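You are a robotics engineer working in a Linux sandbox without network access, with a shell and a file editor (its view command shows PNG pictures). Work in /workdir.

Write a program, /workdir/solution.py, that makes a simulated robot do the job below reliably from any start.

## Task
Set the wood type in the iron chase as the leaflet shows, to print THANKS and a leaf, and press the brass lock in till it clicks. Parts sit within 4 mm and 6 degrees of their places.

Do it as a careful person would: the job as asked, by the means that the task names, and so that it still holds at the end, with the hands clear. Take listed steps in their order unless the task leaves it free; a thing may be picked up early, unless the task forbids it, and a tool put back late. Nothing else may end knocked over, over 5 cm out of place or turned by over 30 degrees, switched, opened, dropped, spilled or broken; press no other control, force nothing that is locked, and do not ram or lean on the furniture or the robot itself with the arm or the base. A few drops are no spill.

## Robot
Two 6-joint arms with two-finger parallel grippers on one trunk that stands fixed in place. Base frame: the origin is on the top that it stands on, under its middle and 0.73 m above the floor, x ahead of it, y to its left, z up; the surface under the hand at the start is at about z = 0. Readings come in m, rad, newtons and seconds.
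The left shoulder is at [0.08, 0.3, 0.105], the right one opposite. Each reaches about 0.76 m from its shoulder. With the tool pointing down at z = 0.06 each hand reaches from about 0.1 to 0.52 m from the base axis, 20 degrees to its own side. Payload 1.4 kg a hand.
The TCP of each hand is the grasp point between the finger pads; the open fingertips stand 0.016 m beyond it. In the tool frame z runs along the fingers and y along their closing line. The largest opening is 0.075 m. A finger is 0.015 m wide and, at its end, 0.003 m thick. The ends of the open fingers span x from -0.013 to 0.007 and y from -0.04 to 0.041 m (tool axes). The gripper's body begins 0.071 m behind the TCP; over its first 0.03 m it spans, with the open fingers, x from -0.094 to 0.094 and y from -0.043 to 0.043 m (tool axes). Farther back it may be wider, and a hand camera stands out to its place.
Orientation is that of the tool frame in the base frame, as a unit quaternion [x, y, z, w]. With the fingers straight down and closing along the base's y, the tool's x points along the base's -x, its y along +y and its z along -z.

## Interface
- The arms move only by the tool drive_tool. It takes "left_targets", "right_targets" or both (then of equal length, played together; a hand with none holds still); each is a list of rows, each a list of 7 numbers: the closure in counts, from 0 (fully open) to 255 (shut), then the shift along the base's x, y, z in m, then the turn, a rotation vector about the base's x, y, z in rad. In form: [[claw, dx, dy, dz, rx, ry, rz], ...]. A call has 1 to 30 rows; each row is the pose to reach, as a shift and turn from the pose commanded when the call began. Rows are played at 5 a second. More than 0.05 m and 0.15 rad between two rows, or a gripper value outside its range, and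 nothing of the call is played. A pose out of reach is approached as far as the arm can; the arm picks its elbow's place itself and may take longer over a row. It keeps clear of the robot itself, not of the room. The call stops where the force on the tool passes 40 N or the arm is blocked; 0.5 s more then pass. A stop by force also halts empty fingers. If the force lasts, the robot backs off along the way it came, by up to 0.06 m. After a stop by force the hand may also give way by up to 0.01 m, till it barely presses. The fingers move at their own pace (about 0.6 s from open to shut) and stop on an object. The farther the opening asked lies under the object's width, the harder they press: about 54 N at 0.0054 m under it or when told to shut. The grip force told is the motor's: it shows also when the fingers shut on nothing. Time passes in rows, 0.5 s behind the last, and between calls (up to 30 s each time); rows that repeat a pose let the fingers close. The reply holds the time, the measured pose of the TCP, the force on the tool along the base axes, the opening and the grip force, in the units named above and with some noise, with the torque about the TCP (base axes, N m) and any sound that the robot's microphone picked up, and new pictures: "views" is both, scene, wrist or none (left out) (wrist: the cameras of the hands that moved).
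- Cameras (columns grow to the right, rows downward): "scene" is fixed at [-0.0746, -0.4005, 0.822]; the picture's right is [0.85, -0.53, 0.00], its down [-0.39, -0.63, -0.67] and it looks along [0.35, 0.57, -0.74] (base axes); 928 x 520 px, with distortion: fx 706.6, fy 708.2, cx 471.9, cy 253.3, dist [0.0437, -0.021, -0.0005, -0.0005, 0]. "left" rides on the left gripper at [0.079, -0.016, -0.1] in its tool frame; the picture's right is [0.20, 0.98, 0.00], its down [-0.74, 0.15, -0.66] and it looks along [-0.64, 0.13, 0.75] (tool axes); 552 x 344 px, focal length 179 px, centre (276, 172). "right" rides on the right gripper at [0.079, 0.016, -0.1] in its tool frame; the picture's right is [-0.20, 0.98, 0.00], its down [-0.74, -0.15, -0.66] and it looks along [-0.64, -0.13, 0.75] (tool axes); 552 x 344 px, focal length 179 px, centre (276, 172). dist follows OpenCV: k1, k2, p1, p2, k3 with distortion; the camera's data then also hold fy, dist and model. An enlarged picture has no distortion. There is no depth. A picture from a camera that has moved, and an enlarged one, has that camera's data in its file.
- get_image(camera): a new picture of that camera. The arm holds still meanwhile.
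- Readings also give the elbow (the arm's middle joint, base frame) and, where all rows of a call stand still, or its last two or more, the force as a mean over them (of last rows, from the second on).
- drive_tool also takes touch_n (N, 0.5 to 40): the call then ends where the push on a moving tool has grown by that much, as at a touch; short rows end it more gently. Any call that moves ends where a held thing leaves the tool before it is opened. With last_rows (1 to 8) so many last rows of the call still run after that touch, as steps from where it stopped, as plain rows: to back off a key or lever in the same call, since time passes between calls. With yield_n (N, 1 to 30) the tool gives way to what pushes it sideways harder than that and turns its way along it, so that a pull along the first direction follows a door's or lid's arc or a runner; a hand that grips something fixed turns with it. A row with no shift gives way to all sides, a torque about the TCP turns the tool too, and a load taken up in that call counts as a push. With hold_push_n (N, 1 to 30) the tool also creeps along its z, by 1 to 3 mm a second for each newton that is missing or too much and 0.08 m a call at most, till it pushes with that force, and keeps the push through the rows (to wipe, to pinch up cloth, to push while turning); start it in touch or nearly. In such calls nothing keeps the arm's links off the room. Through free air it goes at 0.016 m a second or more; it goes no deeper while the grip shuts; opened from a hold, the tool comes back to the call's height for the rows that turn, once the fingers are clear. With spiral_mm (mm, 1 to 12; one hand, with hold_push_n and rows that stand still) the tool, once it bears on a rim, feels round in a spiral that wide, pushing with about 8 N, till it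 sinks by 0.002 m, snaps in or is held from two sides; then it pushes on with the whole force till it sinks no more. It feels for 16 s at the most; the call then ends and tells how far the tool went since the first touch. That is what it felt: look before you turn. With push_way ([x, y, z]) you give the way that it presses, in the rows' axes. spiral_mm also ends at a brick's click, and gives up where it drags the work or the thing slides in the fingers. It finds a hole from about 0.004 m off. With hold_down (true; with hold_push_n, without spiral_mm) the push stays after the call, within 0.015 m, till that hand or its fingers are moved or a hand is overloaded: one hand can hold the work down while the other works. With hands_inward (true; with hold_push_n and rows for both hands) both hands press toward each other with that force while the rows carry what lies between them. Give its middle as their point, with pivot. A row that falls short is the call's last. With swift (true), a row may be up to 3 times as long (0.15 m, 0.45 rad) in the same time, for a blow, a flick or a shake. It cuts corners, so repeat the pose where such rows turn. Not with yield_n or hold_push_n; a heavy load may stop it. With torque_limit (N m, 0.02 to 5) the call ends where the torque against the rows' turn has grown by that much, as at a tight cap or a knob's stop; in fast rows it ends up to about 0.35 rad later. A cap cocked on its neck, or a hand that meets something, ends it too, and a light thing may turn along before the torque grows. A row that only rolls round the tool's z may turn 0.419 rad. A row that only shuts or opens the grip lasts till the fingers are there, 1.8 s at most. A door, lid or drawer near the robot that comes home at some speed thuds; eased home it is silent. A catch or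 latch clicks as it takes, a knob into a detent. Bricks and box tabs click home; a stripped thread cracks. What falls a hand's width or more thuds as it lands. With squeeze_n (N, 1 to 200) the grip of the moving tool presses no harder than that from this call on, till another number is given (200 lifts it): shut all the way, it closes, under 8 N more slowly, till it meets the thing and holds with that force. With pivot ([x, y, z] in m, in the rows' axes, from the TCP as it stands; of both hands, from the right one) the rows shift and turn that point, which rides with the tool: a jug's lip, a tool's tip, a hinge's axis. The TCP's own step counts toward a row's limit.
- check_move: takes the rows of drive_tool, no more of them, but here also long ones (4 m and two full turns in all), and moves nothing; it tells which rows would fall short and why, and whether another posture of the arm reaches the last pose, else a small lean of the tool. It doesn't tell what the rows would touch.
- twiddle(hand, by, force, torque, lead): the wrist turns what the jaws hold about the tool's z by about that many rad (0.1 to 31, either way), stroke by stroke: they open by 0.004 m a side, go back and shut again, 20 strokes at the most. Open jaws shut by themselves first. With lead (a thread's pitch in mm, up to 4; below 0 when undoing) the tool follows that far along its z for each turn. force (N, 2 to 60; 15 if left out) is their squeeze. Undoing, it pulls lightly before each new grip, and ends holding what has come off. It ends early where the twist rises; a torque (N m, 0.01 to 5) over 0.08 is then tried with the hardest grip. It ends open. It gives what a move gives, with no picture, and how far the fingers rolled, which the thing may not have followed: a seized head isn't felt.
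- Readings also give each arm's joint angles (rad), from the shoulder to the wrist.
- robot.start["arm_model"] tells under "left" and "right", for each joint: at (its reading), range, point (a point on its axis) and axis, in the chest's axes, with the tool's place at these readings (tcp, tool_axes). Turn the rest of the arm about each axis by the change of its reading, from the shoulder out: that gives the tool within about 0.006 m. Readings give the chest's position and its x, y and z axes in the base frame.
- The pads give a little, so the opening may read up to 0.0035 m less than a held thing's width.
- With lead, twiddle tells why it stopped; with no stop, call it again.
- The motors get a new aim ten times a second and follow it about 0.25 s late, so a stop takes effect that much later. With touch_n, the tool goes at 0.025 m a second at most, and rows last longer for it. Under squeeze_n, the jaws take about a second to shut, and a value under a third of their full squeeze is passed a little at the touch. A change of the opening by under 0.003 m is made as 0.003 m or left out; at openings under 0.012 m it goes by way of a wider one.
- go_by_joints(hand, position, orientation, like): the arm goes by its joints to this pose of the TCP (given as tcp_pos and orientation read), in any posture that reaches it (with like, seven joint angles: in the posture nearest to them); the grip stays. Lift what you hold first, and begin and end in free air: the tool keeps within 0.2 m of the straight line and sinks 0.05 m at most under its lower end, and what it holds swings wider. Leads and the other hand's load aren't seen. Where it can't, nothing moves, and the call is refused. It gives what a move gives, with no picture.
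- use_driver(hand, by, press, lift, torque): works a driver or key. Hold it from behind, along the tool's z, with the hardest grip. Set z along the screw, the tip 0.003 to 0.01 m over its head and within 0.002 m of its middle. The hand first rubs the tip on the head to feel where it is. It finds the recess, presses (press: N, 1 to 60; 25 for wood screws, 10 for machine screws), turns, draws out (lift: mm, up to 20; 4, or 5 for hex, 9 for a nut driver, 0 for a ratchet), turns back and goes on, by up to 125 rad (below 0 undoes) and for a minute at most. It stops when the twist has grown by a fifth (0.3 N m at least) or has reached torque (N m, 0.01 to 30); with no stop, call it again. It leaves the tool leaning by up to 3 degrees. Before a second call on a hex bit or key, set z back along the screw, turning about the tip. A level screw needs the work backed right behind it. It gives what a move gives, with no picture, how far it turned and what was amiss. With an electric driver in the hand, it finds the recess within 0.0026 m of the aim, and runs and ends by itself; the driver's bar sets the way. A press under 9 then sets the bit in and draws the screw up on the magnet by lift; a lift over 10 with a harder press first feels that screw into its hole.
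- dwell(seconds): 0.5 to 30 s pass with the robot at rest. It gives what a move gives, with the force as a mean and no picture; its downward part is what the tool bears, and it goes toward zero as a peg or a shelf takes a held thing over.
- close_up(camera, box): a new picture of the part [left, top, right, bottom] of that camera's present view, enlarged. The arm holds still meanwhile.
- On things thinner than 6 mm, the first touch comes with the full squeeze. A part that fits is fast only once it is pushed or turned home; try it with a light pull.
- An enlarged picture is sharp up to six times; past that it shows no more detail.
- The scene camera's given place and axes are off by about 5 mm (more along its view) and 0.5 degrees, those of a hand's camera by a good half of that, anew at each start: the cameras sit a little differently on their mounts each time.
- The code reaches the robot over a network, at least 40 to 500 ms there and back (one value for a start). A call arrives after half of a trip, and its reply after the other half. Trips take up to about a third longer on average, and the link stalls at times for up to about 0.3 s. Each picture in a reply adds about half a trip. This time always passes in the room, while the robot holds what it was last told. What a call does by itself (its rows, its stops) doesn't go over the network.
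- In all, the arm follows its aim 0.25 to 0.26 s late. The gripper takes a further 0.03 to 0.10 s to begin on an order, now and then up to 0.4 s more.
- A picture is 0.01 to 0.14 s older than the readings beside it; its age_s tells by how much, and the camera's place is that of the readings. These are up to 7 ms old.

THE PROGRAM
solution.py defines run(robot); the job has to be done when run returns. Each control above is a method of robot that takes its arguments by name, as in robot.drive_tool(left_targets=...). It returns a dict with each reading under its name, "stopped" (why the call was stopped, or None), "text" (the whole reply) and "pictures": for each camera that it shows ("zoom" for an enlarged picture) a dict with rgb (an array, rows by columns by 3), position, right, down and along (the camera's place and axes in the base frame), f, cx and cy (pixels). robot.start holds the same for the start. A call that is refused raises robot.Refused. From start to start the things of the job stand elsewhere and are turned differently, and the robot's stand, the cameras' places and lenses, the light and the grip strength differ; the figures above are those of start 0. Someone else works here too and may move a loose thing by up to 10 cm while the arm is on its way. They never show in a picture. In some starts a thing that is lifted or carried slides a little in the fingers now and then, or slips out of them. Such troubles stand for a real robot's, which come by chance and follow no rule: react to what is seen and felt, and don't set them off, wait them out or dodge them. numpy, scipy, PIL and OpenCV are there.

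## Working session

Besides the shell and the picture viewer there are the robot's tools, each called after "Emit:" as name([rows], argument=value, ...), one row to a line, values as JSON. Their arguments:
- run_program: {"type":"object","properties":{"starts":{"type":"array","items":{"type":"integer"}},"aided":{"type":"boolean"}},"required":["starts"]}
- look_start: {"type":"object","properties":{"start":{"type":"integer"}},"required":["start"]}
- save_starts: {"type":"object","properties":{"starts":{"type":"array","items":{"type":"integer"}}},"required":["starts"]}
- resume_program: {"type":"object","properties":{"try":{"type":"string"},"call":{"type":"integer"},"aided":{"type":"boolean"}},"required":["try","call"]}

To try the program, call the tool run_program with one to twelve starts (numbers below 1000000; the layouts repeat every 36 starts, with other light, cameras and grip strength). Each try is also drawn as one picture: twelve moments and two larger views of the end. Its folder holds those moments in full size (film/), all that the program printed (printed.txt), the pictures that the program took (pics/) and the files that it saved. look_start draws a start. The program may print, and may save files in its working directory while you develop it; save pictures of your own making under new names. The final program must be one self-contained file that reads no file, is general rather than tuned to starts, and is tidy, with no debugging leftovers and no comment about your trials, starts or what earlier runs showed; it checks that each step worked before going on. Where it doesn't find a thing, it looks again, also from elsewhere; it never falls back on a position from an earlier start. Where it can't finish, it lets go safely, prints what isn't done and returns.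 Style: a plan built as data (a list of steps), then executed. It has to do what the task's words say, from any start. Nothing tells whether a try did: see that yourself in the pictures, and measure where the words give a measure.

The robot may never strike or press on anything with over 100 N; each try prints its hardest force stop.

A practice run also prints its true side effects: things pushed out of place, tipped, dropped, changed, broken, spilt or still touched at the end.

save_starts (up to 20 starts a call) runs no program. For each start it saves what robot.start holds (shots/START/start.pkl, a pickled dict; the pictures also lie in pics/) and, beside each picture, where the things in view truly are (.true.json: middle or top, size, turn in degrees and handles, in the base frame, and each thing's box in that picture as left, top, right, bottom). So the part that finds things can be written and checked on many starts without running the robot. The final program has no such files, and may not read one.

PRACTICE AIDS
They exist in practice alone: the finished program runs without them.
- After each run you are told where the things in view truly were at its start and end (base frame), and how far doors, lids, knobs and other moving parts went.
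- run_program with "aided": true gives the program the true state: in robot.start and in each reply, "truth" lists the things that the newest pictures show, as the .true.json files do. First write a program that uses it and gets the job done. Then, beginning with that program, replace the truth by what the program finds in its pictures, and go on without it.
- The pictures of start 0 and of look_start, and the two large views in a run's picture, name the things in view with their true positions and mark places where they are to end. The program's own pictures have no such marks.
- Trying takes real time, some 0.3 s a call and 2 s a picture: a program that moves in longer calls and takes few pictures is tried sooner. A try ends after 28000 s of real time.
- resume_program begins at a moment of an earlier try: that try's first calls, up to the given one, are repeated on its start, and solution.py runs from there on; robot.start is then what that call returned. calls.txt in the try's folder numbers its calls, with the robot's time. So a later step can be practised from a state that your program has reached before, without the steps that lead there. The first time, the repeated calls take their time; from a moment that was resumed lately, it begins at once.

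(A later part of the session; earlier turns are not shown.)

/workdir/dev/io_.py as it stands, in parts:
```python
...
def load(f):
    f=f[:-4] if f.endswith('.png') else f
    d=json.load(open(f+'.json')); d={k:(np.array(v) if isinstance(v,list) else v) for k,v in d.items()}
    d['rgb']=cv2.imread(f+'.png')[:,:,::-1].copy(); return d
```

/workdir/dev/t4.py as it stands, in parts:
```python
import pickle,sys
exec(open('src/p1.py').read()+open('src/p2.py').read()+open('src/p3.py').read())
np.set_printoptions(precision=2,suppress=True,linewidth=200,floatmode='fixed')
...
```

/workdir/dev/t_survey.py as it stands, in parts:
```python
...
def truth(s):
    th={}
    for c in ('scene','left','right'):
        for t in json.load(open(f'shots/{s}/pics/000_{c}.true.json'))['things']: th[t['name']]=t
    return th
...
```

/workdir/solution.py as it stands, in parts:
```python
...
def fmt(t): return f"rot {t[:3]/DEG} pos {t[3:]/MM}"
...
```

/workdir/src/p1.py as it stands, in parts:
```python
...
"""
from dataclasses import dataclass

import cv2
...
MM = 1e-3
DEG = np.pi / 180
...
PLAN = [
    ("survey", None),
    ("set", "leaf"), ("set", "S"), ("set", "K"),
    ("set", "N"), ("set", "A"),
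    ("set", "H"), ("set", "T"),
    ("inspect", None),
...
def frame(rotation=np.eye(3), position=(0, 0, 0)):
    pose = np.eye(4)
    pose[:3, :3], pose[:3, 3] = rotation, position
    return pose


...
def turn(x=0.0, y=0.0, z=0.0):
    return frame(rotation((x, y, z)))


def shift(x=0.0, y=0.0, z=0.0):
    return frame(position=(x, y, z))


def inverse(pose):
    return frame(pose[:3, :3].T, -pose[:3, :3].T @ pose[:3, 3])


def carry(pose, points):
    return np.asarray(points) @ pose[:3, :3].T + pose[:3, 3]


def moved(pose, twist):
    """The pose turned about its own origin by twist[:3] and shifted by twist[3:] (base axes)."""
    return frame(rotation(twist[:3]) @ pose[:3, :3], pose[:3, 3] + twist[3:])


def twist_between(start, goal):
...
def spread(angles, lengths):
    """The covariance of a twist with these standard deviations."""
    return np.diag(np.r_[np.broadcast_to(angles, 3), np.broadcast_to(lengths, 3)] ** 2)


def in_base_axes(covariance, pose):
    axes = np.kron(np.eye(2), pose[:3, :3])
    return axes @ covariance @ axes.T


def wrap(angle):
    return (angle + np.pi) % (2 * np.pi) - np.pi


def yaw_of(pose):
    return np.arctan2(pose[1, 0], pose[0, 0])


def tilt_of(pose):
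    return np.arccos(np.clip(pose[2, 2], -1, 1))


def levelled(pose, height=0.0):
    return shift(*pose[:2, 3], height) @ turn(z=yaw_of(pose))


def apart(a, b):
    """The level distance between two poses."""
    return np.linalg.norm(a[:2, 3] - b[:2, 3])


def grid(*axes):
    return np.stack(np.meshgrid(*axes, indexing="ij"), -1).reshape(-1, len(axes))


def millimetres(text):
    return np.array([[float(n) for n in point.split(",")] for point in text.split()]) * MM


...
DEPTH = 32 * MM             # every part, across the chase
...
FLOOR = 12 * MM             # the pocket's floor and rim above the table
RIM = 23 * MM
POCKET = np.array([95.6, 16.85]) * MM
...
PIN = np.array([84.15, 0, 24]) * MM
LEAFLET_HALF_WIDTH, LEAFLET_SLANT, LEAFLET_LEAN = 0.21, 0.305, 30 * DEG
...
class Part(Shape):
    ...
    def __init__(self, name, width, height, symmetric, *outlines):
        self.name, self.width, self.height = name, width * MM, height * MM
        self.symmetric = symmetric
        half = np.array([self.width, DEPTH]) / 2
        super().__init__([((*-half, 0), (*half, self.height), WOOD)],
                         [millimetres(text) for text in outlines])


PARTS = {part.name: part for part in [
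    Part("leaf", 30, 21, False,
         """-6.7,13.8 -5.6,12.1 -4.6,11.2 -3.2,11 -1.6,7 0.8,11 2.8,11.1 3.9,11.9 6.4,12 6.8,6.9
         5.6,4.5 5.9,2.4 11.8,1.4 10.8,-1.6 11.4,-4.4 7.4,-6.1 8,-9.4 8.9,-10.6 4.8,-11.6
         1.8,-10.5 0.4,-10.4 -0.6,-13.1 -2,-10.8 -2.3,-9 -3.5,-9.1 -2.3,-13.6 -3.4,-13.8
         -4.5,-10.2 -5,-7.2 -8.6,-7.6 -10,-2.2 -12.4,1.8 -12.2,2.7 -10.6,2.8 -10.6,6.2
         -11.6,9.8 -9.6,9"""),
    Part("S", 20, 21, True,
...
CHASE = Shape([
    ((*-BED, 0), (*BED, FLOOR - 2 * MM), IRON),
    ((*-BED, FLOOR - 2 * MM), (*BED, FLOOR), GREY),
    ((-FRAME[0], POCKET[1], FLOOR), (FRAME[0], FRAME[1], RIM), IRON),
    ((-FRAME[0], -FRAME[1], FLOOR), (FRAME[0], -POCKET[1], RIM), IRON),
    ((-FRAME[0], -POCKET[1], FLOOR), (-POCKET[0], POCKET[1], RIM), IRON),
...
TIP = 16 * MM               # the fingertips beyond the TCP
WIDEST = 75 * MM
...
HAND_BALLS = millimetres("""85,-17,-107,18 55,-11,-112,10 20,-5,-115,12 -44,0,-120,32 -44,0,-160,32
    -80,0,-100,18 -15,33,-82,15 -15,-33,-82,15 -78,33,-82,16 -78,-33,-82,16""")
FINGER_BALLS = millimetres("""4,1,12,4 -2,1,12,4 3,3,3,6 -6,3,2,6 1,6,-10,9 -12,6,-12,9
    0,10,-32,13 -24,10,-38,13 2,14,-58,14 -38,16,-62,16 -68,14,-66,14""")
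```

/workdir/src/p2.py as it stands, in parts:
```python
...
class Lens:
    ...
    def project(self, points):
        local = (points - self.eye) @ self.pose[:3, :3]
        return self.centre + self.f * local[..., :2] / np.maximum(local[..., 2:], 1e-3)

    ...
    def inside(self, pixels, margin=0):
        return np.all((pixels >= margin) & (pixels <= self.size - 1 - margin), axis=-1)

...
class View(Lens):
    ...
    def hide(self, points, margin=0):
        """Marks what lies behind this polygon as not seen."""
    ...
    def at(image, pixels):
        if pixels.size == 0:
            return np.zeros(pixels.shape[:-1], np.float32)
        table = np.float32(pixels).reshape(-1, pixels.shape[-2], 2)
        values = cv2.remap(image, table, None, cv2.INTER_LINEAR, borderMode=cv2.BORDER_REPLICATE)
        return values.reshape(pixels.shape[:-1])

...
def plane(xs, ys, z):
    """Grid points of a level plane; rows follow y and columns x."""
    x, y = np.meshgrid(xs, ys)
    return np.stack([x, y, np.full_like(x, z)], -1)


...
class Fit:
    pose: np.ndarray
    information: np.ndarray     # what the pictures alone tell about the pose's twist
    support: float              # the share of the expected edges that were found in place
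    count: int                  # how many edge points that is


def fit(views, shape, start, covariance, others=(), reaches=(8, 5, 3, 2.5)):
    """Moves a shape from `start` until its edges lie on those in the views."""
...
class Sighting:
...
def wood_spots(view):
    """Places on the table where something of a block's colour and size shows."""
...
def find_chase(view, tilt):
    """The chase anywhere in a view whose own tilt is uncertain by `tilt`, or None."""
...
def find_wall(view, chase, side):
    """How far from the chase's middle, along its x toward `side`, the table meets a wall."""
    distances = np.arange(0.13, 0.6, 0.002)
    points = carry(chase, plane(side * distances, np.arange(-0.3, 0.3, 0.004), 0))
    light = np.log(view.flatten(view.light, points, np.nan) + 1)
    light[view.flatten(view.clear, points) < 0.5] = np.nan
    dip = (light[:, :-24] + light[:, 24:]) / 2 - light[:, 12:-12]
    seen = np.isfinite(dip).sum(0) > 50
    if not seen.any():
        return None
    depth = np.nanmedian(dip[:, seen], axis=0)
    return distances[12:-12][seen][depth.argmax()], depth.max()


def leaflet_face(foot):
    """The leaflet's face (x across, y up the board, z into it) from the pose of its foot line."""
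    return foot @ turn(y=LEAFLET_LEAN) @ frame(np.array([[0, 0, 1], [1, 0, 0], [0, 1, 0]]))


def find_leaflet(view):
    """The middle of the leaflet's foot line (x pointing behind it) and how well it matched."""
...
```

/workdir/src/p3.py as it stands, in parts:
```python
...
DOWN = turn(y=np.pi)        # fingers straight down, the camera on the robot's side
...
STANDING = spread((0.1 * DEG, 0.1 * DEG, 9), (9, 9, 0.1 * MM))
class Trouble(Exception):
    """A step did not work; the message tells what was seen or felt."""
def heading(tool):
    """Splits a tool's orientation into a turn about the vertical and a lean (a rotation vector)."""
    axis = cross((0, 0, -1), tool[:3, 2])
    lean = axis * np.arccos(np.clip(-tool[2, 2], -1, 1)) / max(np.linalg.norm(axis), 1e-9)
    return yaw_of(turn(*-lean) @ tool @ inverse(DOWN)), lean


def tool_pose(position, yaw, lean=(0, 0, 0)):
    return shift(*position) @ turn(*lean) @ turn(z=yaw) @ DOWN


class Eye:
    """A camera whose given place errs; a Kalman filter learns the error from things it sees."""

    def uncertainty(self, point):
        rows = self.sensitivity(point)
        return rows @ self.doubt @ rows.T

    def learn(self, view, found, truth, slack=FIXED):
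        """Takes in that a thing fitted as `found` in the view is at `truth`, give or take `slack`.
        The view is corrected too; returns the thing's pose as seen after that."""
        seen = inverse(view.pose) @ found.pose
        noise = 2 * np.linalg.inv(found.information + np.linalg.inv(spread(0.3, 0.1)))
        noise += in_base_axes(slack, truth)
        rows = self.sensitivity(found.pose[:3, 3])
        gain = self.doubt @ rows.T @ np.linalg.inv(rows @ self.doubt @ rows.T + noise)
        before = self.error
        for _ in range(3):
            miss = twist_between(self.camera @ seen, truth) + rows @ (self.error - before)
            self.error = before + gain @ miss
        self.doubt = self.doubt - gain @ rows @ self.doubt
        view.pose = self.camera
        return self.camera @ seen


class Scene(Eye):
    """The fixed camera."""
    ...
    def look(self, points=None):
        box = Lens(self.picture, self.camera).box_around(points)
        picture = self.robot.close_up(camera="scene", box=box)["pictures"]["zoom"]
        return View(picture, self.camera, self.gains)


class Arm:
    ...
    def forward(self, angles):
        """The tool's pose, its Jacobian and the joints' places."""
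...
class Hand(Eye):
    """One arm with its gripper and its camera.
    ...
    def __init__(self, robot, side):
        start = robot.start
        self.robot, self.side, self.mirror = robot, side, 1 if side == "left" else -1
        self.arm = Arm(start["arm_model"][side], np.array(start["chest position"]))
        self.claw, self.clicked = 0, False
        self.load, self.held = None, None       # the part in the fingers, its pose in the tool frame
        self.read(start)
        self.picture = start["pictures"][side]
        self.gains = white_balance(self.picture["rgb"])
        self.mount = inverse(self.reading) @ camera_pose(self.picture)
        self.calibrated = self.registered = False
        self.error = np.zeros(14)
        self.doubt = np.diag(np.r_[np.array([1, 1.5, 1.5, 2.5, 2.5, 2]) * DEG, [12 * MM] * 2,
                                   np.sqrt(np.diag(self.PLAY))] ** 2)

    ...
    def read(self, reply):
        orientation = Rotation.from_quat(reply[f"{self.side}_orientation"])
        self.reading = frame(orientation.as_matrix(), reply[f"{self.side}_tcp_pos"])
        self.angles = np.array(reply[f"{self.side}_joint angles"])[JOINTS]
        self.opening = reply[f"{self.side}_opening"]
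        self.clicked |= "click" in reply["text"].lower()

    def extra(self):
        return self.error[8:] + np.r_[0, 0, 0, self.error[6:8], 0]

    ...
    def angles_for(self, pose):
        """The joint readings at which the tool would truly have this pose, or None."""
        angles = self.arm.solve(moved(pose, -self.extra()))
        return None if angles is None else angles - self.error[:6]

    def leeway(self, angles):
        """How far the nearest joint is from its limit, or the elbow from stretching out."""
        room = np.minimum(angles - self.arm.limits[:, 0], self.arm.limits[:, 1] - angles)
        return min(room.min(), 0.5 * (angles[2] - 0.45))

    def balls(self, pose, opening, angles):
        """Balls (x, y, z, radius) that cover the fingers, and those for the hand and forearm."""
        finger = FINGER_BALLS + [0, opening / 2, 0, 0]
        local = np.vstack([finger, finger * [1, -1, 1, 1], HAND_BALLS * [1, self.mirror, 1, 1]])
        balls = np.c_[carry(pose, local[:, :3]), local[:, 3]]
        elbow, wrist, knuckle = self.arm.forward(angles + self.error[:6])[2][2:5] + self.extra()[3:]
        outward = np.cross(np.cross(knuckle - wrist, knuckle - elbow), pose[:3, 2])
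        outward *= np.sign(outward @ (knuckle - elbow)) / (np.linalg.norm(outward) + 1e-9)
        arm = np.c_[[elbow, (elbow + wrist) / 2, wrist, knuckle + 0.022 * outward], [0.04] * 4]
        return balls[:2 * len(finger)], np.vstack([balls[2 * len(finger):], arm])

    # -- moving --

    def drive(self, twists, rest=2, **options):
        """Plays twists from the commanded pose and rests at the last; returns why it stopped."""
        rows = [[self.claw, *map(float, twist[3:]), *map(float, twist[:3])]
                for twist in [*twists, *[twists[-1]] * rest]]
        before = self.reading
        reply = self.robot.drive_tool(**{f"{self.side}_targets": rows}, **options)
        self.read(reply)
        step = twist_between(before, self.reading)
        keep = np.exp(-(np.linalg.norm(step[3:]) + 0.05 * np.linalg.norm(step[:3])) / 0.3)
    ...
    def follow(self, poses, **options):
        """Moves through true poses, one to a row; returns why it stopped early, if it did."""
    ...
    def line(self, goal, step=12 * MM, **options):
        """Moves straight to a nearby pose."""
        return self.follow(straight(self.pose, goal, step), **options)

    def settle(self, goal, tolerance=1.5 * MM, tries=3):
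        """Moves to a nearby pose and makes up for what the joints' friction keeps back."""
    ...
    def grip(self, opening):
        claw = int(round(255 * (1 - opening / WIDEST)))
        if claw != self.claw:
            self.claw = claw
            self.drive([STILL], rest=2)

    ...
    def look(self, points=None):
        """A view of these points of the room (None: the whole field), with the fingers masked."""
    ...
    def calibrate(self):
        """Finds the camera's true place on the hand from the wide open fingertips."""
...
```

```bash
cd /workdir && python3 - <<'EOF'
s=open('src/p3.py').read()
a=s.index("    def balls(self, pose, opening, angles):"); b=s.index("    # -- moving --")
s=s[:a]+'''    def balls(self, pose, opening, angles):
        """Balls (x, y, z, radius) that cover the fingers, the hand and wrist, and the upper arm."""
        finger = FINGER_BALLS + [0, opening / 2, 0, 0]
        fingers, hand = (np.c_[carry(pose, local[:, :3]), local[:, 3]] for local in (
            np.vstack([finger, finger * [1, -1, 1, 1]]), HAND_BALLS * [1, self.mirror, 1, 1]))
        _, jacobian, joints = self.arm.forward(angles + self.error[:6])
        _, shoulder, elbow, wrist, knuckle, _ = joints + self.extra()[3:]
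        forearm = np.c_[[wrist, knuckle + 0.022 * jacobian[:3, 4]], [0.04] * 2]
        return fingers, np.vstack([hand, forearm]), np.c_[np.linspace(shoulder, elbow, 6), [0.03] * 6]

    def polar(self, pose):
        """A pose as bearing, reach and height from the arm's foot, roll, and lean (three numbers)."""
        bearing = self.arm.bearing(pose[:3, 3])
        yaw, lean = heading(turn(z=-bearing) @ pose)
        return np.r_[bearing, np.linalg.norm(pose[:2, 3] - self.arm.base[:2]), pose[2, 3], yaw, lean]

    def from_polar(self, bearing, reach, height, roll=0.0, *lean):
        local = tool_pose((reach, 0, height), roll, lean or (0, 0, 0))
        return shift(*self.arm.base) @ turn(z=bearing) @ local

'''+s[b:]
open('src/p3.py','w').write(s)
s=open('src/p1.py').read()
s+='''# The same for the robot's mast and the feet of its arms (base frame).
ROBOT_BALLS = millimetres("""0,0,10,60 0,0,70,50 -10,0,130,40 -30,0,190,35 -50,0,250,35
    60,300,30,45 70,300,100,52 60,-300,30,45 70,-300,100,52""")
'''
s=s.replace('''def apart(a, b):''','''def raised(pose, height):
    return shift(z=height) @ pose


def apart(a, b):''')
s=s.replace('''                         [millimetres(text) for text in outlines])
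''','''                         [millimetres(text) for text in outlines])

    def likenesses(self, pose):
        """The poses in which the part looks as it does in this one."""
        return [pose, pose @ turn(z=np.pi)] if self.symmetric else [pose]

    def nearest(self, pose, other):
        """That likeness of `pose` which is turned least from `other`."""
        return max(self.likenesses(pose), key=lambda like: (like[:3, :3] * other[:3, :3]).sum())
''')
open('src/p1.py','w').write(s)
EOF
cat > src/p4.py <<'EOF'


# ---------------------------------------------------------------------------------------------
# The room, and planning in it
# ---------------------------------------------------------------------------------------------

GRIP_LOW = 9 * MM           # the fingertips above the foot of a part that they hold
GRIP_GAP = 8 * MM           # between each open finger and the part
TRAVEL = 52 * MM            # the lowest point of a travelling hand or its load
ALLOWED = 1.2               # the most strain that a planned pose may have
PITCHES = np.array([0, 15, -15, 30, -30, 45, -45]) * DEG


def box_gap(balls, shape, pose):
    local = carry(inverse(pose), balls[:, :3])
    outside = np.maximum(np.maximum(shape.low - local, local - shape.high), 0)
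    return (np.linalg.norm(outside, axis=1) - balls[:, 3]).min()


def ball_gap(balls, others):
    distances = np.linalg.norm(balls[:, None, :3] - others[:, :3], axis=-1)
    return (distances - balls[:, 3:] - others[:, 3]).min()


def leaflet_gap(balls, foot):
    x, y, z = carry(inverse(foot), balls[:, :3]).T
    face = z * np.sin(LEAFLET_LEAN) - x * np.cos(LEAFLET_LEAN)
    front = np.max([face, -x, x - 0.2, z - LEAFLET_SLANT * np.cos(LEAFLET_LEAN)], axis=0)
    side = np.abs(y) - LEAFLET_HALF_WIDTH
    gap = np.where((front > 0) & (side > 0), np.hypot(front, side), np.maximum(front, side))
    return (gap - balls[:, 3]).min()


def penalty(value, least, enough):
    """0 from `enough` up, 1 at `least`, and steeply more below that."""
    return (max(0.0, enough - value) / (enough - least)) ** 3


@dataclass
class Grasp:
    hand: Hand
    quarter: int            # quarter turns about the vertical; even ones close across the chase
    pitch: float            # the lean about the closing line

    @property
    def tool(self):
        """The tool's pose in the part's frame."""
        return (shift(z=GRIP_LOW + 5 * MM + 5 * MM * abs(np.sin(self.pitch)))
                @ turn(z=self.quarter * np.pi / 2) @ DOWN @ turn(y=self.pitch) @ shift(z=5 * MM - TIP))

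    def span(self, part):
        return part.width if self.quarter % 2 else DEPTH


class Room:
    """What has been seen of the things on the table."""

    def __init__(self, hands):
        self.hands = hands
        self.chase = self.leaflet = None
        self.walls = {}         # by the side of the chase: a pose whose x points into the wall
        self.loose = []         # sightings of the parts that lie about
        self.seated = {}        # the poses of the parts in the chase, in their order
        self.clutter = []       # balls around other things

    def bodies(self, but=None):
        """The chase and the parts but one, as (shape, pose)."""
        return ([(CHASE, self.chase)] * (self.chase is not None)
                + [(PARTS[name], pose) for name, pose in self.seated.items() if name != but]
                + [(seen.part, seen.pose) for seen in self.loose if seen.part.name != but])

    def around(self, pose, but=None):
        """The bodies that may share a close view of a pose."""
        return [(shape, place) for shape, place in self.bodies(but)
                if shape is CHASE or 12 * MM < apart(place, pose) < 0.08]

    def unset(self):
        return [part for name, part in PARTS.items() if name not in self.seated]

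    def note(self, seen):
        self.forget(seen.pose)
        self.loose.append(seen)

    def forget(self, pose):
        self.loose = [seen for seen in self.loose if apart(seen.pose, pose) > 22 * MM]

    def where(self, part):
        return max((seen for seen in self.loose if seen.part is part),
                   key=lambda seen: seen.score, default=None)

    def slot(self, part):
        """Where a part belongs: the lock on its pin, a piece of type against the row so far."""
        start = -POCKET[0] + sum(PARTS[name].width for name in self.seated if name != part.name)
        return self.chase @ shift(PIN[0] if part.name == "lock" else start + part.width / 2, 0, FLOOR)

    def on_table(self, point):
        """Whether a part could lie there."""
        ball = np.r_[point, 0][None]
        gaps = [ball_gap(ball, ROBOT_BALLS), self.fixture_gap(ball)]
        return min(gaps) > 0 and point[0] > 0 and np.linalg.norm(point[:2] - self.chase[:2, 3]) < 0.52

    def fixture_gap(self, balls):
        gaps = [((wall[:3, 3] - balls[:, :3]) @ wall[:3, 0] - balls[:, 3]).min()
                for wall in self.walls.values()]
        return min([1.0, *gaps] + ([] if self.leaflet is None else [leaflet_gap(balls, self.leaflet)]))

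    def strain(self, hand, pose, opening, bodies=()):
        """How badly a pose of a hand strains its joints' limits and its distance from things."""
        angles = hand.angles_for(pose) if abs(hand.arm.roll(pose)) < 2.3 else None
        if angles is None:
            return 1e4
        fingers, wrist, upper_arm = hand.balls(pose, opening, angles)
        balls = np.vstack([fingers, wrist])
        own = np.vstack([ROBOT_BALLS + np.r_[hand.error[6:8], 0, 0], upper_arm])
        near = [box_gap(balls, shape, place) for shape, place in bodies if apart(place, pose) < 0.25]
        if self.clutter:
            near.append(ball_gap(balls, np.array(self.clutter)))
        return (penalty(hand.leeway(angles), 0.05, 0.2)
                + penalty(self.fixture_gap(balls), 8 * MM, 35 * MM)
                + penalty(ball_gap(balls, own), 5 * MM, 30 * MM)
                + penalty((wrist[:, 2] - wrist[:, 3]).min(), 10 * MM, 25 * MM)
                + penalty(min(near, default=1), 2 * MM, 7 * MM))

    def effort(self, hand, tool, opening, bodies=()):
        """The strain of coming down on a pose from above; infinite if it is too much."""
        strain = self.strain(hand, tool, opening, bodies)
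        if strain < ALLOWED:
            strain = max(strain, self.strain(hand, raised(tool, TRAVEL - GRIP_LOW), opening))
        return strain if strain < ALLOWED else np.inf

    def taking(self, grasp, part, pose):
        """The effort of taking a part from the table, or of leaving it there."""
        bodies = [body for body in self.bodies() if body[0] is CHASE or apart(body[1], pose) > 12 * MM]
        opening = grasp.span(part) + 2 * GRIP_GAP
        return self.effort(grasp.hand, pose @ grasp.tool, opening, bodies) + (grasp.pitch / 0.5) ** 2

    def setting(self, grasp, part):
        """The least effort of setting a part in the chase with a grasp, and its pose there."""
        if grasp.quarter % 2 or abs(grasp.pitch) > 16 * DEG:
            return np.inf, None
        slots = part.likenesses(self.slot(part))
        efforts = [self.effort(grasp.hand, slot @ grasp.tool, DEPTH + GRIP_GAP)
                   + 0.1 * ((slot @ grasp.tool)[:3, 0] @ self.chase[:3, 0] > 0) for slot in slots]
        return min(efforts) + 4 * abs(grasp.pitch), slots[np.argmin(efforts)]

    def grasps(self):
        return [Grasp(hand, quarter, pitch)
                for pitch in PITCHES for hand in self.hands for quarter in range(4)]

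    def free_spots(self, part):
        """Places with room around them to leave a part and to take it again."""
        bodies = self.bodies(but=part.name)
        for x, y in grid(np.arange(0.15, 0.45, 0.025), np.arange(-0.25, 0.3, 0.025)):
            ball = np.array([[x, self.chase[1, 3] + y, 10 * MM, 0]])
            gaps = [box_gap(ball, *body) for body in bodies] + [self.fixture_gap(ball) - 30 * MM]
            if min(gaps + [ball_gap(ball, np.array([*ROBOT_BALLS, *self.clutter]))]) > 42 * MM:
                yield shift(*ball[0, :2])

    def stopover(self, grasps, part, pose):
        """The best of these (effort, grasp) and a pose on the table to leave a part with it, from
        where it can be set in the chase, or failing that is nearer to it."""
        finals = [(self.setting(grasp, part)[0], grasp) for grasp in self.grasps() if not grasp.pitch]
        finals = [final for final in finals if final[0] < np.inf]
        spots = [(3 * apart(spot, pose) + 3 * apart(spot, self.chase), spot)
                 for spot in self.free_spots(part)]
        best = np.inf, None, None
        for distance, spot in sorted(spots, key=lambda entry: entry[0]):
            for yaw in np.arange(0, 360, 30) * DEG if distance < best[0] else ():
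                place = spot @ turn(z=yaw)
                effort, grasp = min(((effort + self.taking(grasp, part, place), grasp)
                                     for effort, grasp in grasps), key=lambda entry: entry[0])
                if distance + effort < best[0]:
                    onward = min([8 + 20 * apart(spot, self.chase)]
                                 + [self.taking(final, part, place) + cost for cost, final in finals])
                    best = min(best, (distance + effort + onward, grasp, place), key=lambda e: e[0])
        if best[1] is None:
            raise Trouble(f"there is no free place to turn the {part.name} round")
        return best[1:]

    def plan(self, part, pose):
        """How to take a part, and where to leave it on the way (None: it goes into the chase)."""
        options = [(self.taking(grasp, part, pose), grasp) for grasp in self.grasps()]
        options = sorted((option for option in options if option[0] < np.inf), key=lambda o: o[0])
        if not options:
            raise Trouble(f"no hand has room to take the {part.name} at {np.round(pose[:2, 3], 3)}")
        effort, grasp = min(((effort + self.setting(grasp, part)[0], grasp) for effort, grasp in options),
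                            key=lambda option: option[0])
        return (grasp, None) if effort < 2.5 else self.stopover(options[:3], part, pose)

    def route(self, hand, start, goal):
        """Poses from `start` to `goal`, swung about the arm's foot and drawn in as far as needed."""
        routes, ends = [], [hand.polar(start), hand.polar(goal)]
        for low, high in ((0, 1), (0.2, 0.36), (0.24, 0.3), (0.24, 0.24), (0.19, 0.19)):
            turning = [np.r_[end[0], np.clip(end[1], low, high), end[2:]] for end in ends]
            stops, poses = [ends[0], *turning, ends[1]], []
            for a, b in zip(stops, stops[1:]):
                change = np.abs(b - a)
                swing = abs(b[0] + b[3] - a[0] - a[3]) + change[0] / 2 + np.linalg.norm(change[4:])
                length = np.linalg.norm(change[:3] * [max(a[1], b[1]), 1, 1])
                count = int(np.ceil(max(swing / 0.12, length / 0.032)))
                poses += [hand.from_polar(*(a + (b - a) * (i + 1) / count)) for i in range(count)]
            strains = [self.strain(hand, pose, hand.opening) for pose in [start, *poses[::-2]]]
            routes.append((max(strains), poses))
            if max(strains) < max(strains[:2]) + 0.15:
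                break
        strain, poses = min(routes, key=lambda route: route[0])
        if strain > 3 * ALLOWED + 2 * strains[0]:
            raise Trouble(f"the {hand.side} hand has no clear way to {np.round(goal[:3, 3], 3)}")
        return poses
EOF
cat > src/p5.py <<'EOF'


# ---------------------------------------------------------------------------------------------
# The job
# ---------------------------------------------------------------------------------------------

LOOK_HIGH = 0.11
# Where a hand looks about from: bearing (outward positive), reach and roll.
LOOKOUTS = [(0, 0.2, 0), (-35, 0.24, -20), (25, 0.2, 30), (-25, 0.26, -95), (15, 0.24, 95),
            (-50, 0.3, -70), (0, 0.3, 0), (50, 0.2, 70), (-40, 0.36, 20)]
SEEN, SURE = 0.5, 0.7       # scores from which a sighting counts, and needs no second look
IN_FINGERS = spread((0.7 * DEG, 2.5 * DEG, 0.7 * DEG), (2 * MM, 0.5 * MM, 2 * MM))
IN_POCKET = spread((0.5 * DEG, 0.5 * DEG, 1.5 * DEG), (1.2 * MM, 0.7 * MM, 0.5 * MM))


def cube(point, half):
    return point + grid([-half, half], [-half, half], [-15 * MM, 15 * MM])


def locate(view, shape, guess, covariance, others=()):
    """Fits a shape near a guess: straight away if it is close, else after a search."""
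    found = fit([view], shape, guess, 4 * covariance, others)
    if found.support < 0.85:
        start = search(view, shape, guess, covariance, others)
        found = max(found, fit([view], shape, start, 4 * covariance, others), key=lambda f: f.support)
    return found


class Job:
    def __init__(self, robot):
        self.scene, self.hands = Scene(robot), [Hand(robot, "left"), Hand(robot, "right")]
        self.room = Room(self.hands)
        self.busy = None            # the hand that is away from its resting place
        self.evidence = {}          # how well the leaflet and the walls have shown so far

    # -- moving about --

    def lift(self, hand, pose=None):
        """A pose raised, if need be, till the fingertips and the load clear all on the table."""
        pose = hand.pose if pose is None else pose
        points = carry(hand.held, hand.load.corners) if hand.load else [(0, 0, TIP)]
        return raised(pose, max(0, TRAVEL - carry(pose, points)[:, 2].min()))

    def travel(self, hand, goal):
        """Takes a hand over everything to a pose, or to travelling height above it."""
        if self.busy not in (None, hand):
            self.rest(self.busy)
        self.busy, start, goal = hand, self.lift(hand), self.lift(hand, goal)
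        if start[2, 3] > hand.pose[2, 3] + 4 * MM:
            hand.settle(start, tolerance=6 * MM)
        stopped = hand.follow(self.room.route(hand, self.lift(hand), goal))
        if stopped:
            raise Trouble(f"the {hand.side} arm was stopped on its way: {stopped}")
        if np.linalg.norm(twist_between(hand.pose, goal)[3:]) > 5 * MM:
            hand.settle(goal, tolerance=5 * MM, tries=2)

    def rest(self, hand):
        self.travel(hand, hand.from_polar(0, 0.2, LOOK_HIGH))
        self.busy = None

    def lookouts(self):
        """Takes the hands from one lookout to the next, and yields each hand when it is there."""
        hands = self.hands
        if self.room.chase is not None:
            hands = sorted(hands, key=lambda hand: np.linalg.norm(hand.arm.base - self.room.chase[:3, 3]))
        for rounds in (LOOKOUTS[:5], LOOKOUTS[5:]):
            for hand in hands:
                for bearing, reach, roll in rounds:
                    pose = hand.from_polar(bearing * DEG * hand.mirror, reach, LOOK_HIGH,
                                           roll * DEG * hand.mirror)
                    known = self.room.leaflet is not None or reach < 0.25
                    if known and self.room.strain(hand, pose, WIDEST) < ALLOWED:
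                        if self.room.leaflet is not None:
                            self.register(hand)
                        self.travel(hand, pose)
                        hand.calibrate()
                        yield hand

    # -- finding things --

    def survey(self, _):
        """Finds the chase, the leaflet, the walls and the parts."""
        for hand in self.hands:
            hand.line(hand.from_polar(0, 0.2, LOOK_HIGH), step=30 * MM)
            hand.calibrate()
        for eye in itertools.chain([self.scene], self.lookouts()):
            self.study(eye, eye.look())
            if self.room.chase is not None and self.room.leaflet is not None:
                break
        if self.room.chase is None:
            raise Trouble("the chase was not seen from anywhere")
        self.register(min(self.hands, key=lambda hand: np.linalg.norm(hand.arm.base - self.room.chase[:3, 3])))
        self.search(self.room.unset())

    def study(self, eye, view):
        """Looks for the things that stay put in a wide view."""
        room = self.room
        if room.chase is None or not eye.registered:
            found = find_chase(view, (0.6 if eye is self.scene else 3) * DEG)
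            if found and room.chase is None:
                room.chase = levelled(eye.learn(view, found, levelled(found.pose), STANDING))
                eye.registered = True
                eye.learn(view, fit([view], CHASE, room.chase, spread(1 * DEG, 3 * MM)), room.chase)
            elif found and apart(found.pose, room.chase) < 0.08:
                flipped = found.pose[:3, 0] @ room.chase[:3, 0] < 0
                eye.learn(view, found, room.chase @ turn(z=np.pi * flipped))
                eye.registered = True
        if room.chase is None or not eye.registered:
            return
        if self.evidence.get("leaflet", 0) < 0.2:
            foot, score = find_leaflet(view)
            if score > self.evidence.get("leaflet", 0.14):
                room.leaflet, self.evidence["leaflet"] = foot, score
        for side in (-1, 1):
            distance, depth = find_wall(view, room.chase, side)
            wall = room.chase @ turn(z=np.pi * (side < 0)) @ shift(x=distance + 10 * MM)
            key = round(wall[1, 0])
            if wall[:3, 3] @ wall[:3, 0] > 0.43 and depth > self.evidence.get(key, 0.06):
                room.walls[key], self.evidence[key] = wall, depth

    def register(self, hand):
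        """Has a hand look at the chase from close by, to learn how its own readings err."""
        if hand.oriented:
            return
        hand.oriented, room = True, self.room
        across = yaw_of(room.chase) + np.pi / 2
        facing = hand.arm.bearing(room.chase[:3, 3])
        poses = [tool_pose(room.chase[:3, 3] + turn(z=way)[:3, :3] @ (-back, 0, LOOK_HIGH), yaw)
                 for back in (0.05, 0.09, 0.14, 0.2, 0.27, 0.35, 0.45)
                 for way, yaw in ((across, across), (facing, facing))]
        for pose in [pose for pose in poses if room.strain(hand, pose, WIDEST) < 0.5][:3]:
            self.travel(hand, pose)
            hand.calibrate()
            hand.registered = False
            self.study(hand, hand.look())
            if hand.registered:
                view = hand.look(carry(room.chase, CHASE.corners * 1.15))
                if self.sight_chase(hand, view) and not room.seated:
                    self.find_pin(view)
                return

    def sight_chase(self, eye, view, others=()):
        chase = self.room.chase
        others = [body for body in self.room.bodies() if body[0] is not CHASE] + list(others)
        found = locate(view, CHASE, chase, eye.uncertainty(chase[:3, 3]) + spread(0.1 * DEG, 0.3 * MM), others)
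        good = found.support > 0.6 and found.count > 40
        if good:
            eye.learn(view, found, chase)
        return good

    def find_pin(self, view):
        """Turns the chase's frame round if the brass pin shows at its other end."""
        patch = plane(*[np.arange(-3, 3.1, 0.5) * MM] * 2, 0).reshape(-1, 3) + PIN
        here, there = (view.at(view.wood * view.clear, view.project(carry(pose, patch))).mean()
                       for pose in (self.room.chase, self.room.chase @ turn(z=np.pi)))
        if there > here + 0.2:
            self.room.chase = self.room.chase @ turn(z=np.pi)

    def identify(self, eye, view, spot, reach=12):
        """Which part lies near a spot, and how; None if none does."""
        best = None
        sightings = recognise(view, spot, self.room.unset(), reach)
        for seen in [seen for seen in sightings[:3] if seen.score > max(0.3, sightings[0].score - 0.15)]:
            covariance = spread((0.3 * DEG, 0.3 * DEG, 4 * DEG), (2 * MM, 2 * MM, 0.5 * MM))
            swing = eye.uncertainty(seen.pose[:3, 3])
            ray = (seen.pose[:3, 3] - view.eye) / view.eye[2]
            covariance[:2, :2] += swing[:2, :2]
            covariance[3:, 3:] += swing[5, 5] * np.outer(ray, ray)
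            found = locate(view, seen.part, seen.pose, covariance, self.room.around(seen.pose))
            score = (seen.score + found.support) / 2
            if found.count > 25 and score > (best.score if best else SEEN):
                best = Sighting(seen.part, found.pose, score, found)
        return best

    def scan(self, eye):
        """Looks closely at everything of a part's colour that an eye sees and that isn't known."""
        room, view = self.room, eye.look()
        self.study(eye, view)
        if not eye.registered:
            return
        if room.leaflet is not None:
            half = LEAFLET_HALF_WIDTH
            view.hide(carry(leaflet_face(room.leaflet), [(-half, 0, 0), (half, 0, 0),
                                                         (half, LEAFLET_SLANT, 0), (-half, LEAFLET_SLANT, 0)]))
        zoom = None
        for spot in [spot for spot in wood_spots(view) if room.on_table(spot)][:14]:
            known = [*room.seated.values()] + [seen.pose for seen in room.loose if self.sure(seen)]
            if any(apart(pose, shift(*spot)) < 25 * MM for pose in known):
                continue
            if zoom is None or not zoom.inside(zoom.project(cube(spot, 25 * MM))).all():
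                zoom = eye.look(cube(spot, 40 * MM))
            seen = self.identify(eye, zoom, spot)
            if seen:
                ray = seen.pose[:3, 3] - zoom.eye
                seen.pose = levelled(shift(*(-ray * seen.pose[2, 3] / ray[2])) @ seen.pose)
                if all(old.score < seen.score + 0.1 for old in room.loose
                       if apart(old.pose, seen.pose) < 22 * MM):
                    room.note(seen)

    def sure(self, seen):
        return seen.score > SURE and seen is self.room.where(seen.part)

    def search(self, parts):
        """Looks from one place after another till all these parts have been seen."""
        def missing():
            return [part for part in parts if not self.room.where(part)]

        if missing() and self.busy:
            self.scan(self.busy)
        if missing():
            self.scan(self.scene)
        if missing():
            for number, hand in enumerate(self.lookouts()):
                self.scan(hand)
                if missing() and number % 2:
                    self.scan(self.scene)
                if not missing():
                    break
        return not missing()

    def sight(self, hand, part, pose, reach):
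        """Looks again at a loose part from close by; returns its pose, or raises if it is gone."""
        view = hand.look(cube(pose[:3, 3] + [0, 0, 12 * MM], 20 * MM + reach * MM))
        seen = self.identify(hand, view, pose[:3, 3], reach)
        self.room.forget(pose)
        if seen:
            seen.pose = levelled(hand.learn(view, seen.fit, levelled(seen.pose), STANDING))
            seen.pose = seen.part.nearest(seen.pose, pose)
            self.room.note(seen)
        if not seen or seen.part is not part:
            raise Trouble(f"the {part.name} is no longer at {np.round(pose[:2, 3], 3)}")
        return seen.pose

    # -- taking and leaving --

    def take(self, grasp, part, pose):
        """Comes down on a part by sight, grips it and lifts it."""
        hand, opening = grasp.hand, grasp.span(part) + 2 * GRIP_GAP
        self.register(hand)
        self.travel(hand, pose @ grasp.tool)
        hand.calibrate()
        hand.grip(opening)
        pose = self.sight(hand, part, pose, 22)
        if self.room.taking(grasp, part, pose) == np.inf:
            raise Trouble(f"the {part.name} lies otherwise than it seemed")
        if apart(hand.pose, pose @ grasp.tool) > 10 * MM:
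            self.travel(hand, pose @ grasp.tool)
            pose = self.sight(hand, part, pose, 8)
        for height in (22 * MM, 22 * MM, 22 * MM):
            hand.settle(raised(pose @ grasp.tool, height), tries=2)
            pose = self.sight(hand, part, pose, 8)
            miss = twist_between(hand.pose, pose @ grasp.tool)
            if np.linalg.norm(miss[3:5]) < 3 * MM and np.linalg.norm(miss[:3]) < 3 * DEG:
                break
        else:
            raise Trouble(f"the hand would not come over the {part.name}")
        hand.settle(pose @ grasp.tool, tries=2)
        view = hand.look(cube(pose[:3, 3] + [0, 0, 12 * MM], 24 * MM))
        found = locate(view, part, pose, spread(1 * DEG, 1.5 * MM), self.room.around(pose))
        if found.support < 0.5:
            raise Trouble(f"the {part.name} is not between the fingers")
        pose = levelled(hand.learn(view, found, levelled(found.pose), STANDING))
        miss = twist_between(hand.pose, pose @ grasp.tool)
        if np.linalg.norm(miss[3:]) > 7 * MM:
            raise Trouble(f"the fingers did not get down beside the {part.name}")
        if np.linalg.norm(miss[3:]) > 1.8 * MM:
            hand.settle(pose @ grasp.tool, tries=2)
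        held = inverse(hand.pose) @ pose
        hand.grip(0)
        if abs(hand.opening + 1.5 * MM - grasp.span(part)) > 3.5 * MM:
            raise Trouble(f"the fingers closed to {hand.opening:.3f} m on the {part.name}")
        squared = twist_between(held, inverse(grasp.tool))
        hand.load, hand.held = part, moved(held, squared * [1, 0, 1, 0, 1, 0])
        self.room.forget(pose)
        hand.settle(self.lift(hand), tolerance=6 * MM)
        self.watch(hand, chase=False)

    def watch(self, hand, chase=True):
        """Measures how the load sits in the fingers, and where it is against the chase."""
        part, room = hand.load, self.room
        if hand.opening < min(part.width, DEPTH) - 6 * MM:
            raise Trouble(f"the {part.name} has slipped out of the fingers")
        pose = hand.pose @ hand.held
        points = carry(pose, part.corners * [1.3, 1.3, 1.15])
        if chase:
            along = carry(inverse(room.chase), pose[:3, 3])[0]
            points = np.vstack([points, carry(room.chase, grid(
                [along - 50 * MM, along + 30 * MM], [-38 * MM, 38 * MM], [FLOOR, RIM]))])
        view = hand.look(points)
        if chase:
            good = self.sight_chase(hand, view, [(part, pose)])
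            for name, place in list(room.seated.items())[-1:]:
                covariance = hand.uncertainty(place[:3, 3]) + in_base_axes(IN_POCKET, place)
                others = room.around(place) + [(part, hand.pose @ hand.held)]
                found = locate(view, PARTS[name], place, covariance, others)
                if found.support > 0.6 and found.count > 40:
                    slack = spread((0.5 * DEG, 0.5 * DEG, 3 * DEG), (0.15 * MM, 2 * MM, 0.3 * MM))
                    hand.learn(view, found, place, slack)
            if not good:
                raise Trouble("the chase does not show under the hand")
        tool = hand.pose
        pose, covariance = tool @ hand.held, in_base_axes(IN_FINGERS, tool)
        found = locate(view, part, pose, covariance / 4, room.around(pose))
        if found.support < 0.6:
            covariance = in_base_axes(spread((1 * DEG, 8 * DEG, 1 * DEG), (4 * MM, 0.5 * MM, 4 * MM)), tool)
            found = locate(view, part, pose, covariance, room.around(pose))
        if found.support < 0.45:
            raise Trouble(f"the {part.name} does not show in the fingers as it should")
        hand.held = inverse(tool) @ found.pose
        return found.pose

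    def steer(self, hand, goal, **options):
        """Moves the load straight to a pose."""
        stopped = hand.line(goal @ inverse(hand.held), **options)
        if stopped:
            raise Trouble(f"the {hand.side} arm was stopped: {stopped}")

    def release(self, hand, gap=GRIP_GAP):
        """Opens the fingers and draws them up and away from the part."""
        hand.grip(hand.opening + 2 * gap)
        hand.load = None
        hand.settle(self.lift(hand), tolerance=6 * MM)

    def leave(self, hand, place):
        """Stands the load on the table."""
        part = hand.load
        self.travel(hand, place @ inverse(hand.held))
        self.watch(hand, chase=False)
        self.steer(hand, raised(place, 8 * MM))
        self.steer(hand, raised(place, -3 * MM), step=3 * MM)
        pose = levelled(hand.pose @ hand.held)
        self.release(hand)
        self.room.note(Sighting(part, pose, 1.0))

    # -- setting --

    def line_up(self, hand, goal):
        """Brings the load, by sight, to just above the rim over a place in the pocket."""
        clear = RIM - FLOOR + (1 * MM if hand.load.name == "lock" else 0)
        pose = self.watch(hand)
        for height in np.array([14, 8, 5, 4, 3.5, 3, 3, 3, 3, 3]) * MM:
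            self.steer(hand, raised(goal, clear + height))
            pose = self.watch(hand)
            miss = twist_between(np.eye(4), inverse(goal) @ pose)
            across = abs(miss[4]) + abs(miss[2]) * hand.load.width / 2
            along = 0.5 * MM if hand.load.name == "lock" else 1 * MM
            if across < 0.5 * MM and abs(miss[3]) < along and miss[5] < clear + 5.5 * MM:
                break
        return pose

    def sink(self, hand, goal, depth):
        """Lowers the lined up load into the pocket; returns whether it went in."""
        pose = self.line_up(hand, goal)
        for height in (RIM - FLOOR - 3.5 * MM, depth):
            self.steer(hand, raised(pose, goal[2, 3] + height - pose[2, 3]), step=2 * MM)
            pose = self.watch(hand)
            if pose[2, 3] > RIM - 1.2 * MM:
                self.steer(hand, raised(pose, 7 * MM))
                return False
        return True

    def insert(self, hand, slot):
        """Sets the load in the pocket a little off the row, slides it up to the row, and lets go."""
        part, along = hand.load, self.room.chase[:3, 0]
        locking = part.name == "lock"
        entry = shift(*along * (-0.3 * MM if locking else 3 * MM)) @ slot
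        depth = max(1.5 * MM, RIM - FLOOR + 1.5 * MM - carry(inverse(hand.held), (0, 0, TIP))[2])
        self.travel(hand, entry @ inverse(hand.held))
        if not any(self.sink(hand, entry, depth) for _ in range(4)):
            raise Trouble(f"the {part.name} stays on the chase's rim")
        if not locking:
            pose = hand.pose @ hand.held
            self.steer(hand, shift(*along * (along @ (slot - pose)[:3, 3] - 2.5 * MM)) @ pose, step=1.5 * MM)
            pose = self.watch(hand)
            self.steer(hand, shift(*along * 1 * MM) @ pose)
        self.release(hand, 5 * MM)
        self.room.seated[part.name] = slot
        self.check(hand, [part.name])

    def check(self, hand, names):
        """Measures parts in the chase; returns for each its twist from where it should be."""
        room, misses = self.room, {}
        view = hand.look(np.vstack([cube(room.seated[name][:3, 3] + [0, 0, 10 * MM], 45 * MM) for name in names]))
        self.sight_chase(hand, view)
        for name in names:
            pose = room.seated[name]
            covariance = in_base_axes(spread(2 * DEG, (2 * MM, 0.7 * MM, 2 * MM)), pose)
            found = locate(view, PARTS[name], pose, covariance, room.around(pose))
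            misses[name] = twist_between(np.eye(4), inverse(pose) @ found.pose), found.support
        return misses

    def set(self, name):
        """Brings a part from wherever it lies into its place in the chase."""
        part, room = PARTS[name], self.room
        for _ in range(8):
            try:
                if not self.search([part]):
                    break
                pose = room.where(part).pose
                grasp, stopover = room.plan(part, pose)
                self.take(grasp, part, pose)
                if stopover is None:
                    return self.insert(grasp.hand, room.setting(grasp, part)[1])
                self.leave(grasp.hand, stopover)
            except Trouble as trouble:
                print(f"{name}: {trouble}")
                self.recover()
        raise Trouble(f"the {name} could not be set")

    def recover(self):
        hand = self.busy
        if hand is None:
            return
        if hand.load and hand.opening > 12 * MM:
            raise Trouble("holding")
        hand.load = None
        if hand.claw == 255:
            hand.grip(min(WIDEST, max(hand.opening, DEPTH) + 2 * GRIP_GAP))
        hand.settle(self.lift(hand), tolerance=6 * MM)

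    def inspect(self, _):
        pass

    def lock(self, name):
        self.set(name)


def run(robot):
    job = Job(robot)
    for number, (action, name) in enumerate(PLAN):
        try:
            getattr(job, action)(name)
        except Trouble as trouble:
            print(f"Stopped: {trouble}. Not done:", *(f"{a} {n or ''};" for a, n in PLAN[number:]))
            return
    job.rest(job.busy)
EOF
python3 - <<'EOF'
s=open('/workdir/src/p1.py').read()
s=s.replace("from dataclasses import dataclass\n","import itertools\nfrom dataclasses import dataclass\n"); open('/workdir/src/p1.py','w').write(s)
s=open('/workdir/src/p2.py').read()
s=s.replace("    pose: np.ndarray\n    score: float\n","    pose: np.ndarray\n    score: float\n    fit: Fit = None\n")
s=s.replace("    if not seen.any():\n        return None\n    depth","    if not seen.any():\n        return 0.0, 0.0\n    depth")
open('/workdir/src/p2.py','w').write(s)
s=open('/workdir/src/p3.py').read()
s=s.replace("self.calibrated = self.registered = False","self.calibrated = self.oriented = False")
s=s.replace('''things it sees."""

    def uncertainty''','''things it sees."""

    registered = False          # whether it has seen the chase

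    def uncertainty''')
open('/workdir/src/p3.py','w').write(s)
EOF
cat > dev/wrap.py <<'EOF'


# ---- dev only ----
import pickle, traceback, time, functools
np.set_printoptions(precision=1, suppress=True, linewidth=200, floatmode='fixed')
U=np.r_[[DEG]*3,[MM]*3]
class Logged:
    def __init__(s, robot):
        s.r=robot; s.start=robot.start; s.Refused=robot.Refused; s.log=[('start',{},s.slim(robot.start))]; s.truth={}; s.note(robot.start)
    def note(s,r):
        for t in r.get('truth') or []: s.truth[t['name'].replace('letter ','').replace(' block','').replace('brass ','')]=t
    def slim(s,r):
        d={k:v for k,v in r.items() if k!='pictures'}
        d['pictures']={c:{k:v for k,v in p.items() if k!='rgb'} for c,p in (r.get('pictures') or {}).items()}
        return d
    def __getattr__(s,name):
        def f(**kw):
            r=getattr(s.r,name)(**kw); s.log.append((name,kw,s.slim(r))); s.note(r); s.last=r
            if r.get('stopped'): dbg('STOPPED',r['stopped'])
            for l in r['text'].splitlines():
                if any(w in l for w in ('sound','click','thud','short','heard')): dbg('TEXT',l)
            return r
        return f
DBG=[]; LR=[None]; JOB=[None]
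def dbg(*a):
    DBG.append(f"[{len(LR[0].log)-1}] "+' '.join(str(x) for x in a))
def xy(p): return f"({p[0,3]/MM:.0f},{p[1,3]/MM:.0f},{p[2,3]/MM:.0f} {yaw_of(p)/DEG:.0f}d t{tilt_of(p)/DEG:.0f})"
def true_at(p):
    c=[(np.hypot(*(np.array(t['centre'][:2])-p[:2,3])),n,t) for n,t in LR[0].truth.items()]
    if not c: return ''
    d,n,t=min(c,key=lambda e:e[0]); return f"TRUE {n} {(np.array(t['centre'])/MM).round().astype(int)} {t['yaw']:.0f}d t{t['tilt']}"
def inch(p): return twist_between(np.eye(4),inverse(JOB[0].room.chase)@p)/U
def trace(owner,name,fmt,pre=None):
    f=getattr(owner,name)
    @functools.wraps(f)
    def g(*a,**k):
        if pre: dbg(pre(*a,**k))
        r=f(*a,**k)
        if fmt:
            t=fmt(r,*a,**k)
            if t: dbg(t)
        return r
    setattr(owner,name,g)
FITS=[]
_locate=locate
def locate(view,shape,*a,**k):
    r=_locate(view,shape,*a,**k); FITS.append(f"{getattr(shape,'name','ch')}:{r.support:.2f}/{r.count}"); return r
_recognise=recognise
def recognise(*a,**k):
    r=_recognise(*a,**k); FITS.append('{'+' '.join(f'{s.part.name}{s.score:.2f}' for s in r[:2])+'}'); return r
def fits():
    t=' '.join(FITS); FITS.clear(); return t
_print=print
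def print(*a): dbg('PRINT',*a); _print(*a)
trace(Job,'__init__',lambda r,j,*a:JOB.__setitem__(0,j))
trace(Job,'set',None,lambda j,n:f'===== {n}')
trace(Job,'study',lambda r,j,e,v:f"study {getattr(e,'side','scene')} reg {e.registered} chase {xy(j.room.chase) if j.room.chase is not None else None} leaflet {xy(j.room.leaflet) if j.room.leaflet is not None else None} walls {[round(w[1,3],3) for w in j.room.walls.values()]} { {k:round(float(x),2) for k,x in j.evidence.items()} }")
trace(Job,'identify',lambda r,j,e,v,s,*a:f"  id {getattr(e,'side','scene')} {fits()} -> "+(f"{r.part.name} {r.score:.2f} {xy(r.pose)} " if r else f'None at {s[:2]/MM} ')+true_at(r.pose if r else shift(*s)))
trace(Job,'watch',lambda r,j,h,chase=True:f"  watch {fits()} "+(f"inch {inch(r)}" if chase else xy(r))+f" held {twist_between(DOWN,h.held@turn(z=-np.pi/2*round((yaw_of(inverse(DOWN)@h.held))/(np.pi/2))))/U} o{h.opening/MM:.1f}")
trace(Job,'check',lambda r,j,h,n:f"  check {fits()} "+' '.join(f'{k} {v[0]/U}' for k,v in r.items())+true_at(j.room.seated[n[-1]]))
trace(Room,'plan',lambda r,room,p,pose:f"plan {p.name} {xy(pose)} {r[0].hand.side} q{r[0].quarter} p{r[0].pitch/DEG:.0f} via {xy(r[1]) if r[1] is not None else None}")
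trace(Job,'register',lambda r,j,h:None if not FITS else f"register {h.side} {fits()} err {h.error[:6]/DEG} {h.error[6:8]/MM} cal {h.calibrated}")
_run=run
def run(robot):
    LR[0]=lr=Logged(robot); t0=time.process_time()
    try: _run(lr)
    except Exception: dbg(traceback.format_exc()); _print(traceback.format_exc()[-300:])
    finally:
        dbg('cpu',round(time.process_time()-t0),'pics',sum(l[0]=='close_up' for l in lr.log))
        if not globals().get('OFFLINE'): pickle.dump(lr.log,open('log.pkl','wb')); open('dbg.txt','w').write('\n'.join(DBG)+'\n')
EOF
cat > mk.sh <<'EOF'
#!/bin/bash
cd /workdir; if [ "$1" = final ]; then cat src/p*.py > solution.py; else cat src/p*.py "$@" dev/wrap.py > solution.py; fi; python3 -c "exec(open('solution.py').read())"
EOF
chmod +x mk.sh; ./mk.sh
```

```text
(no output)
```

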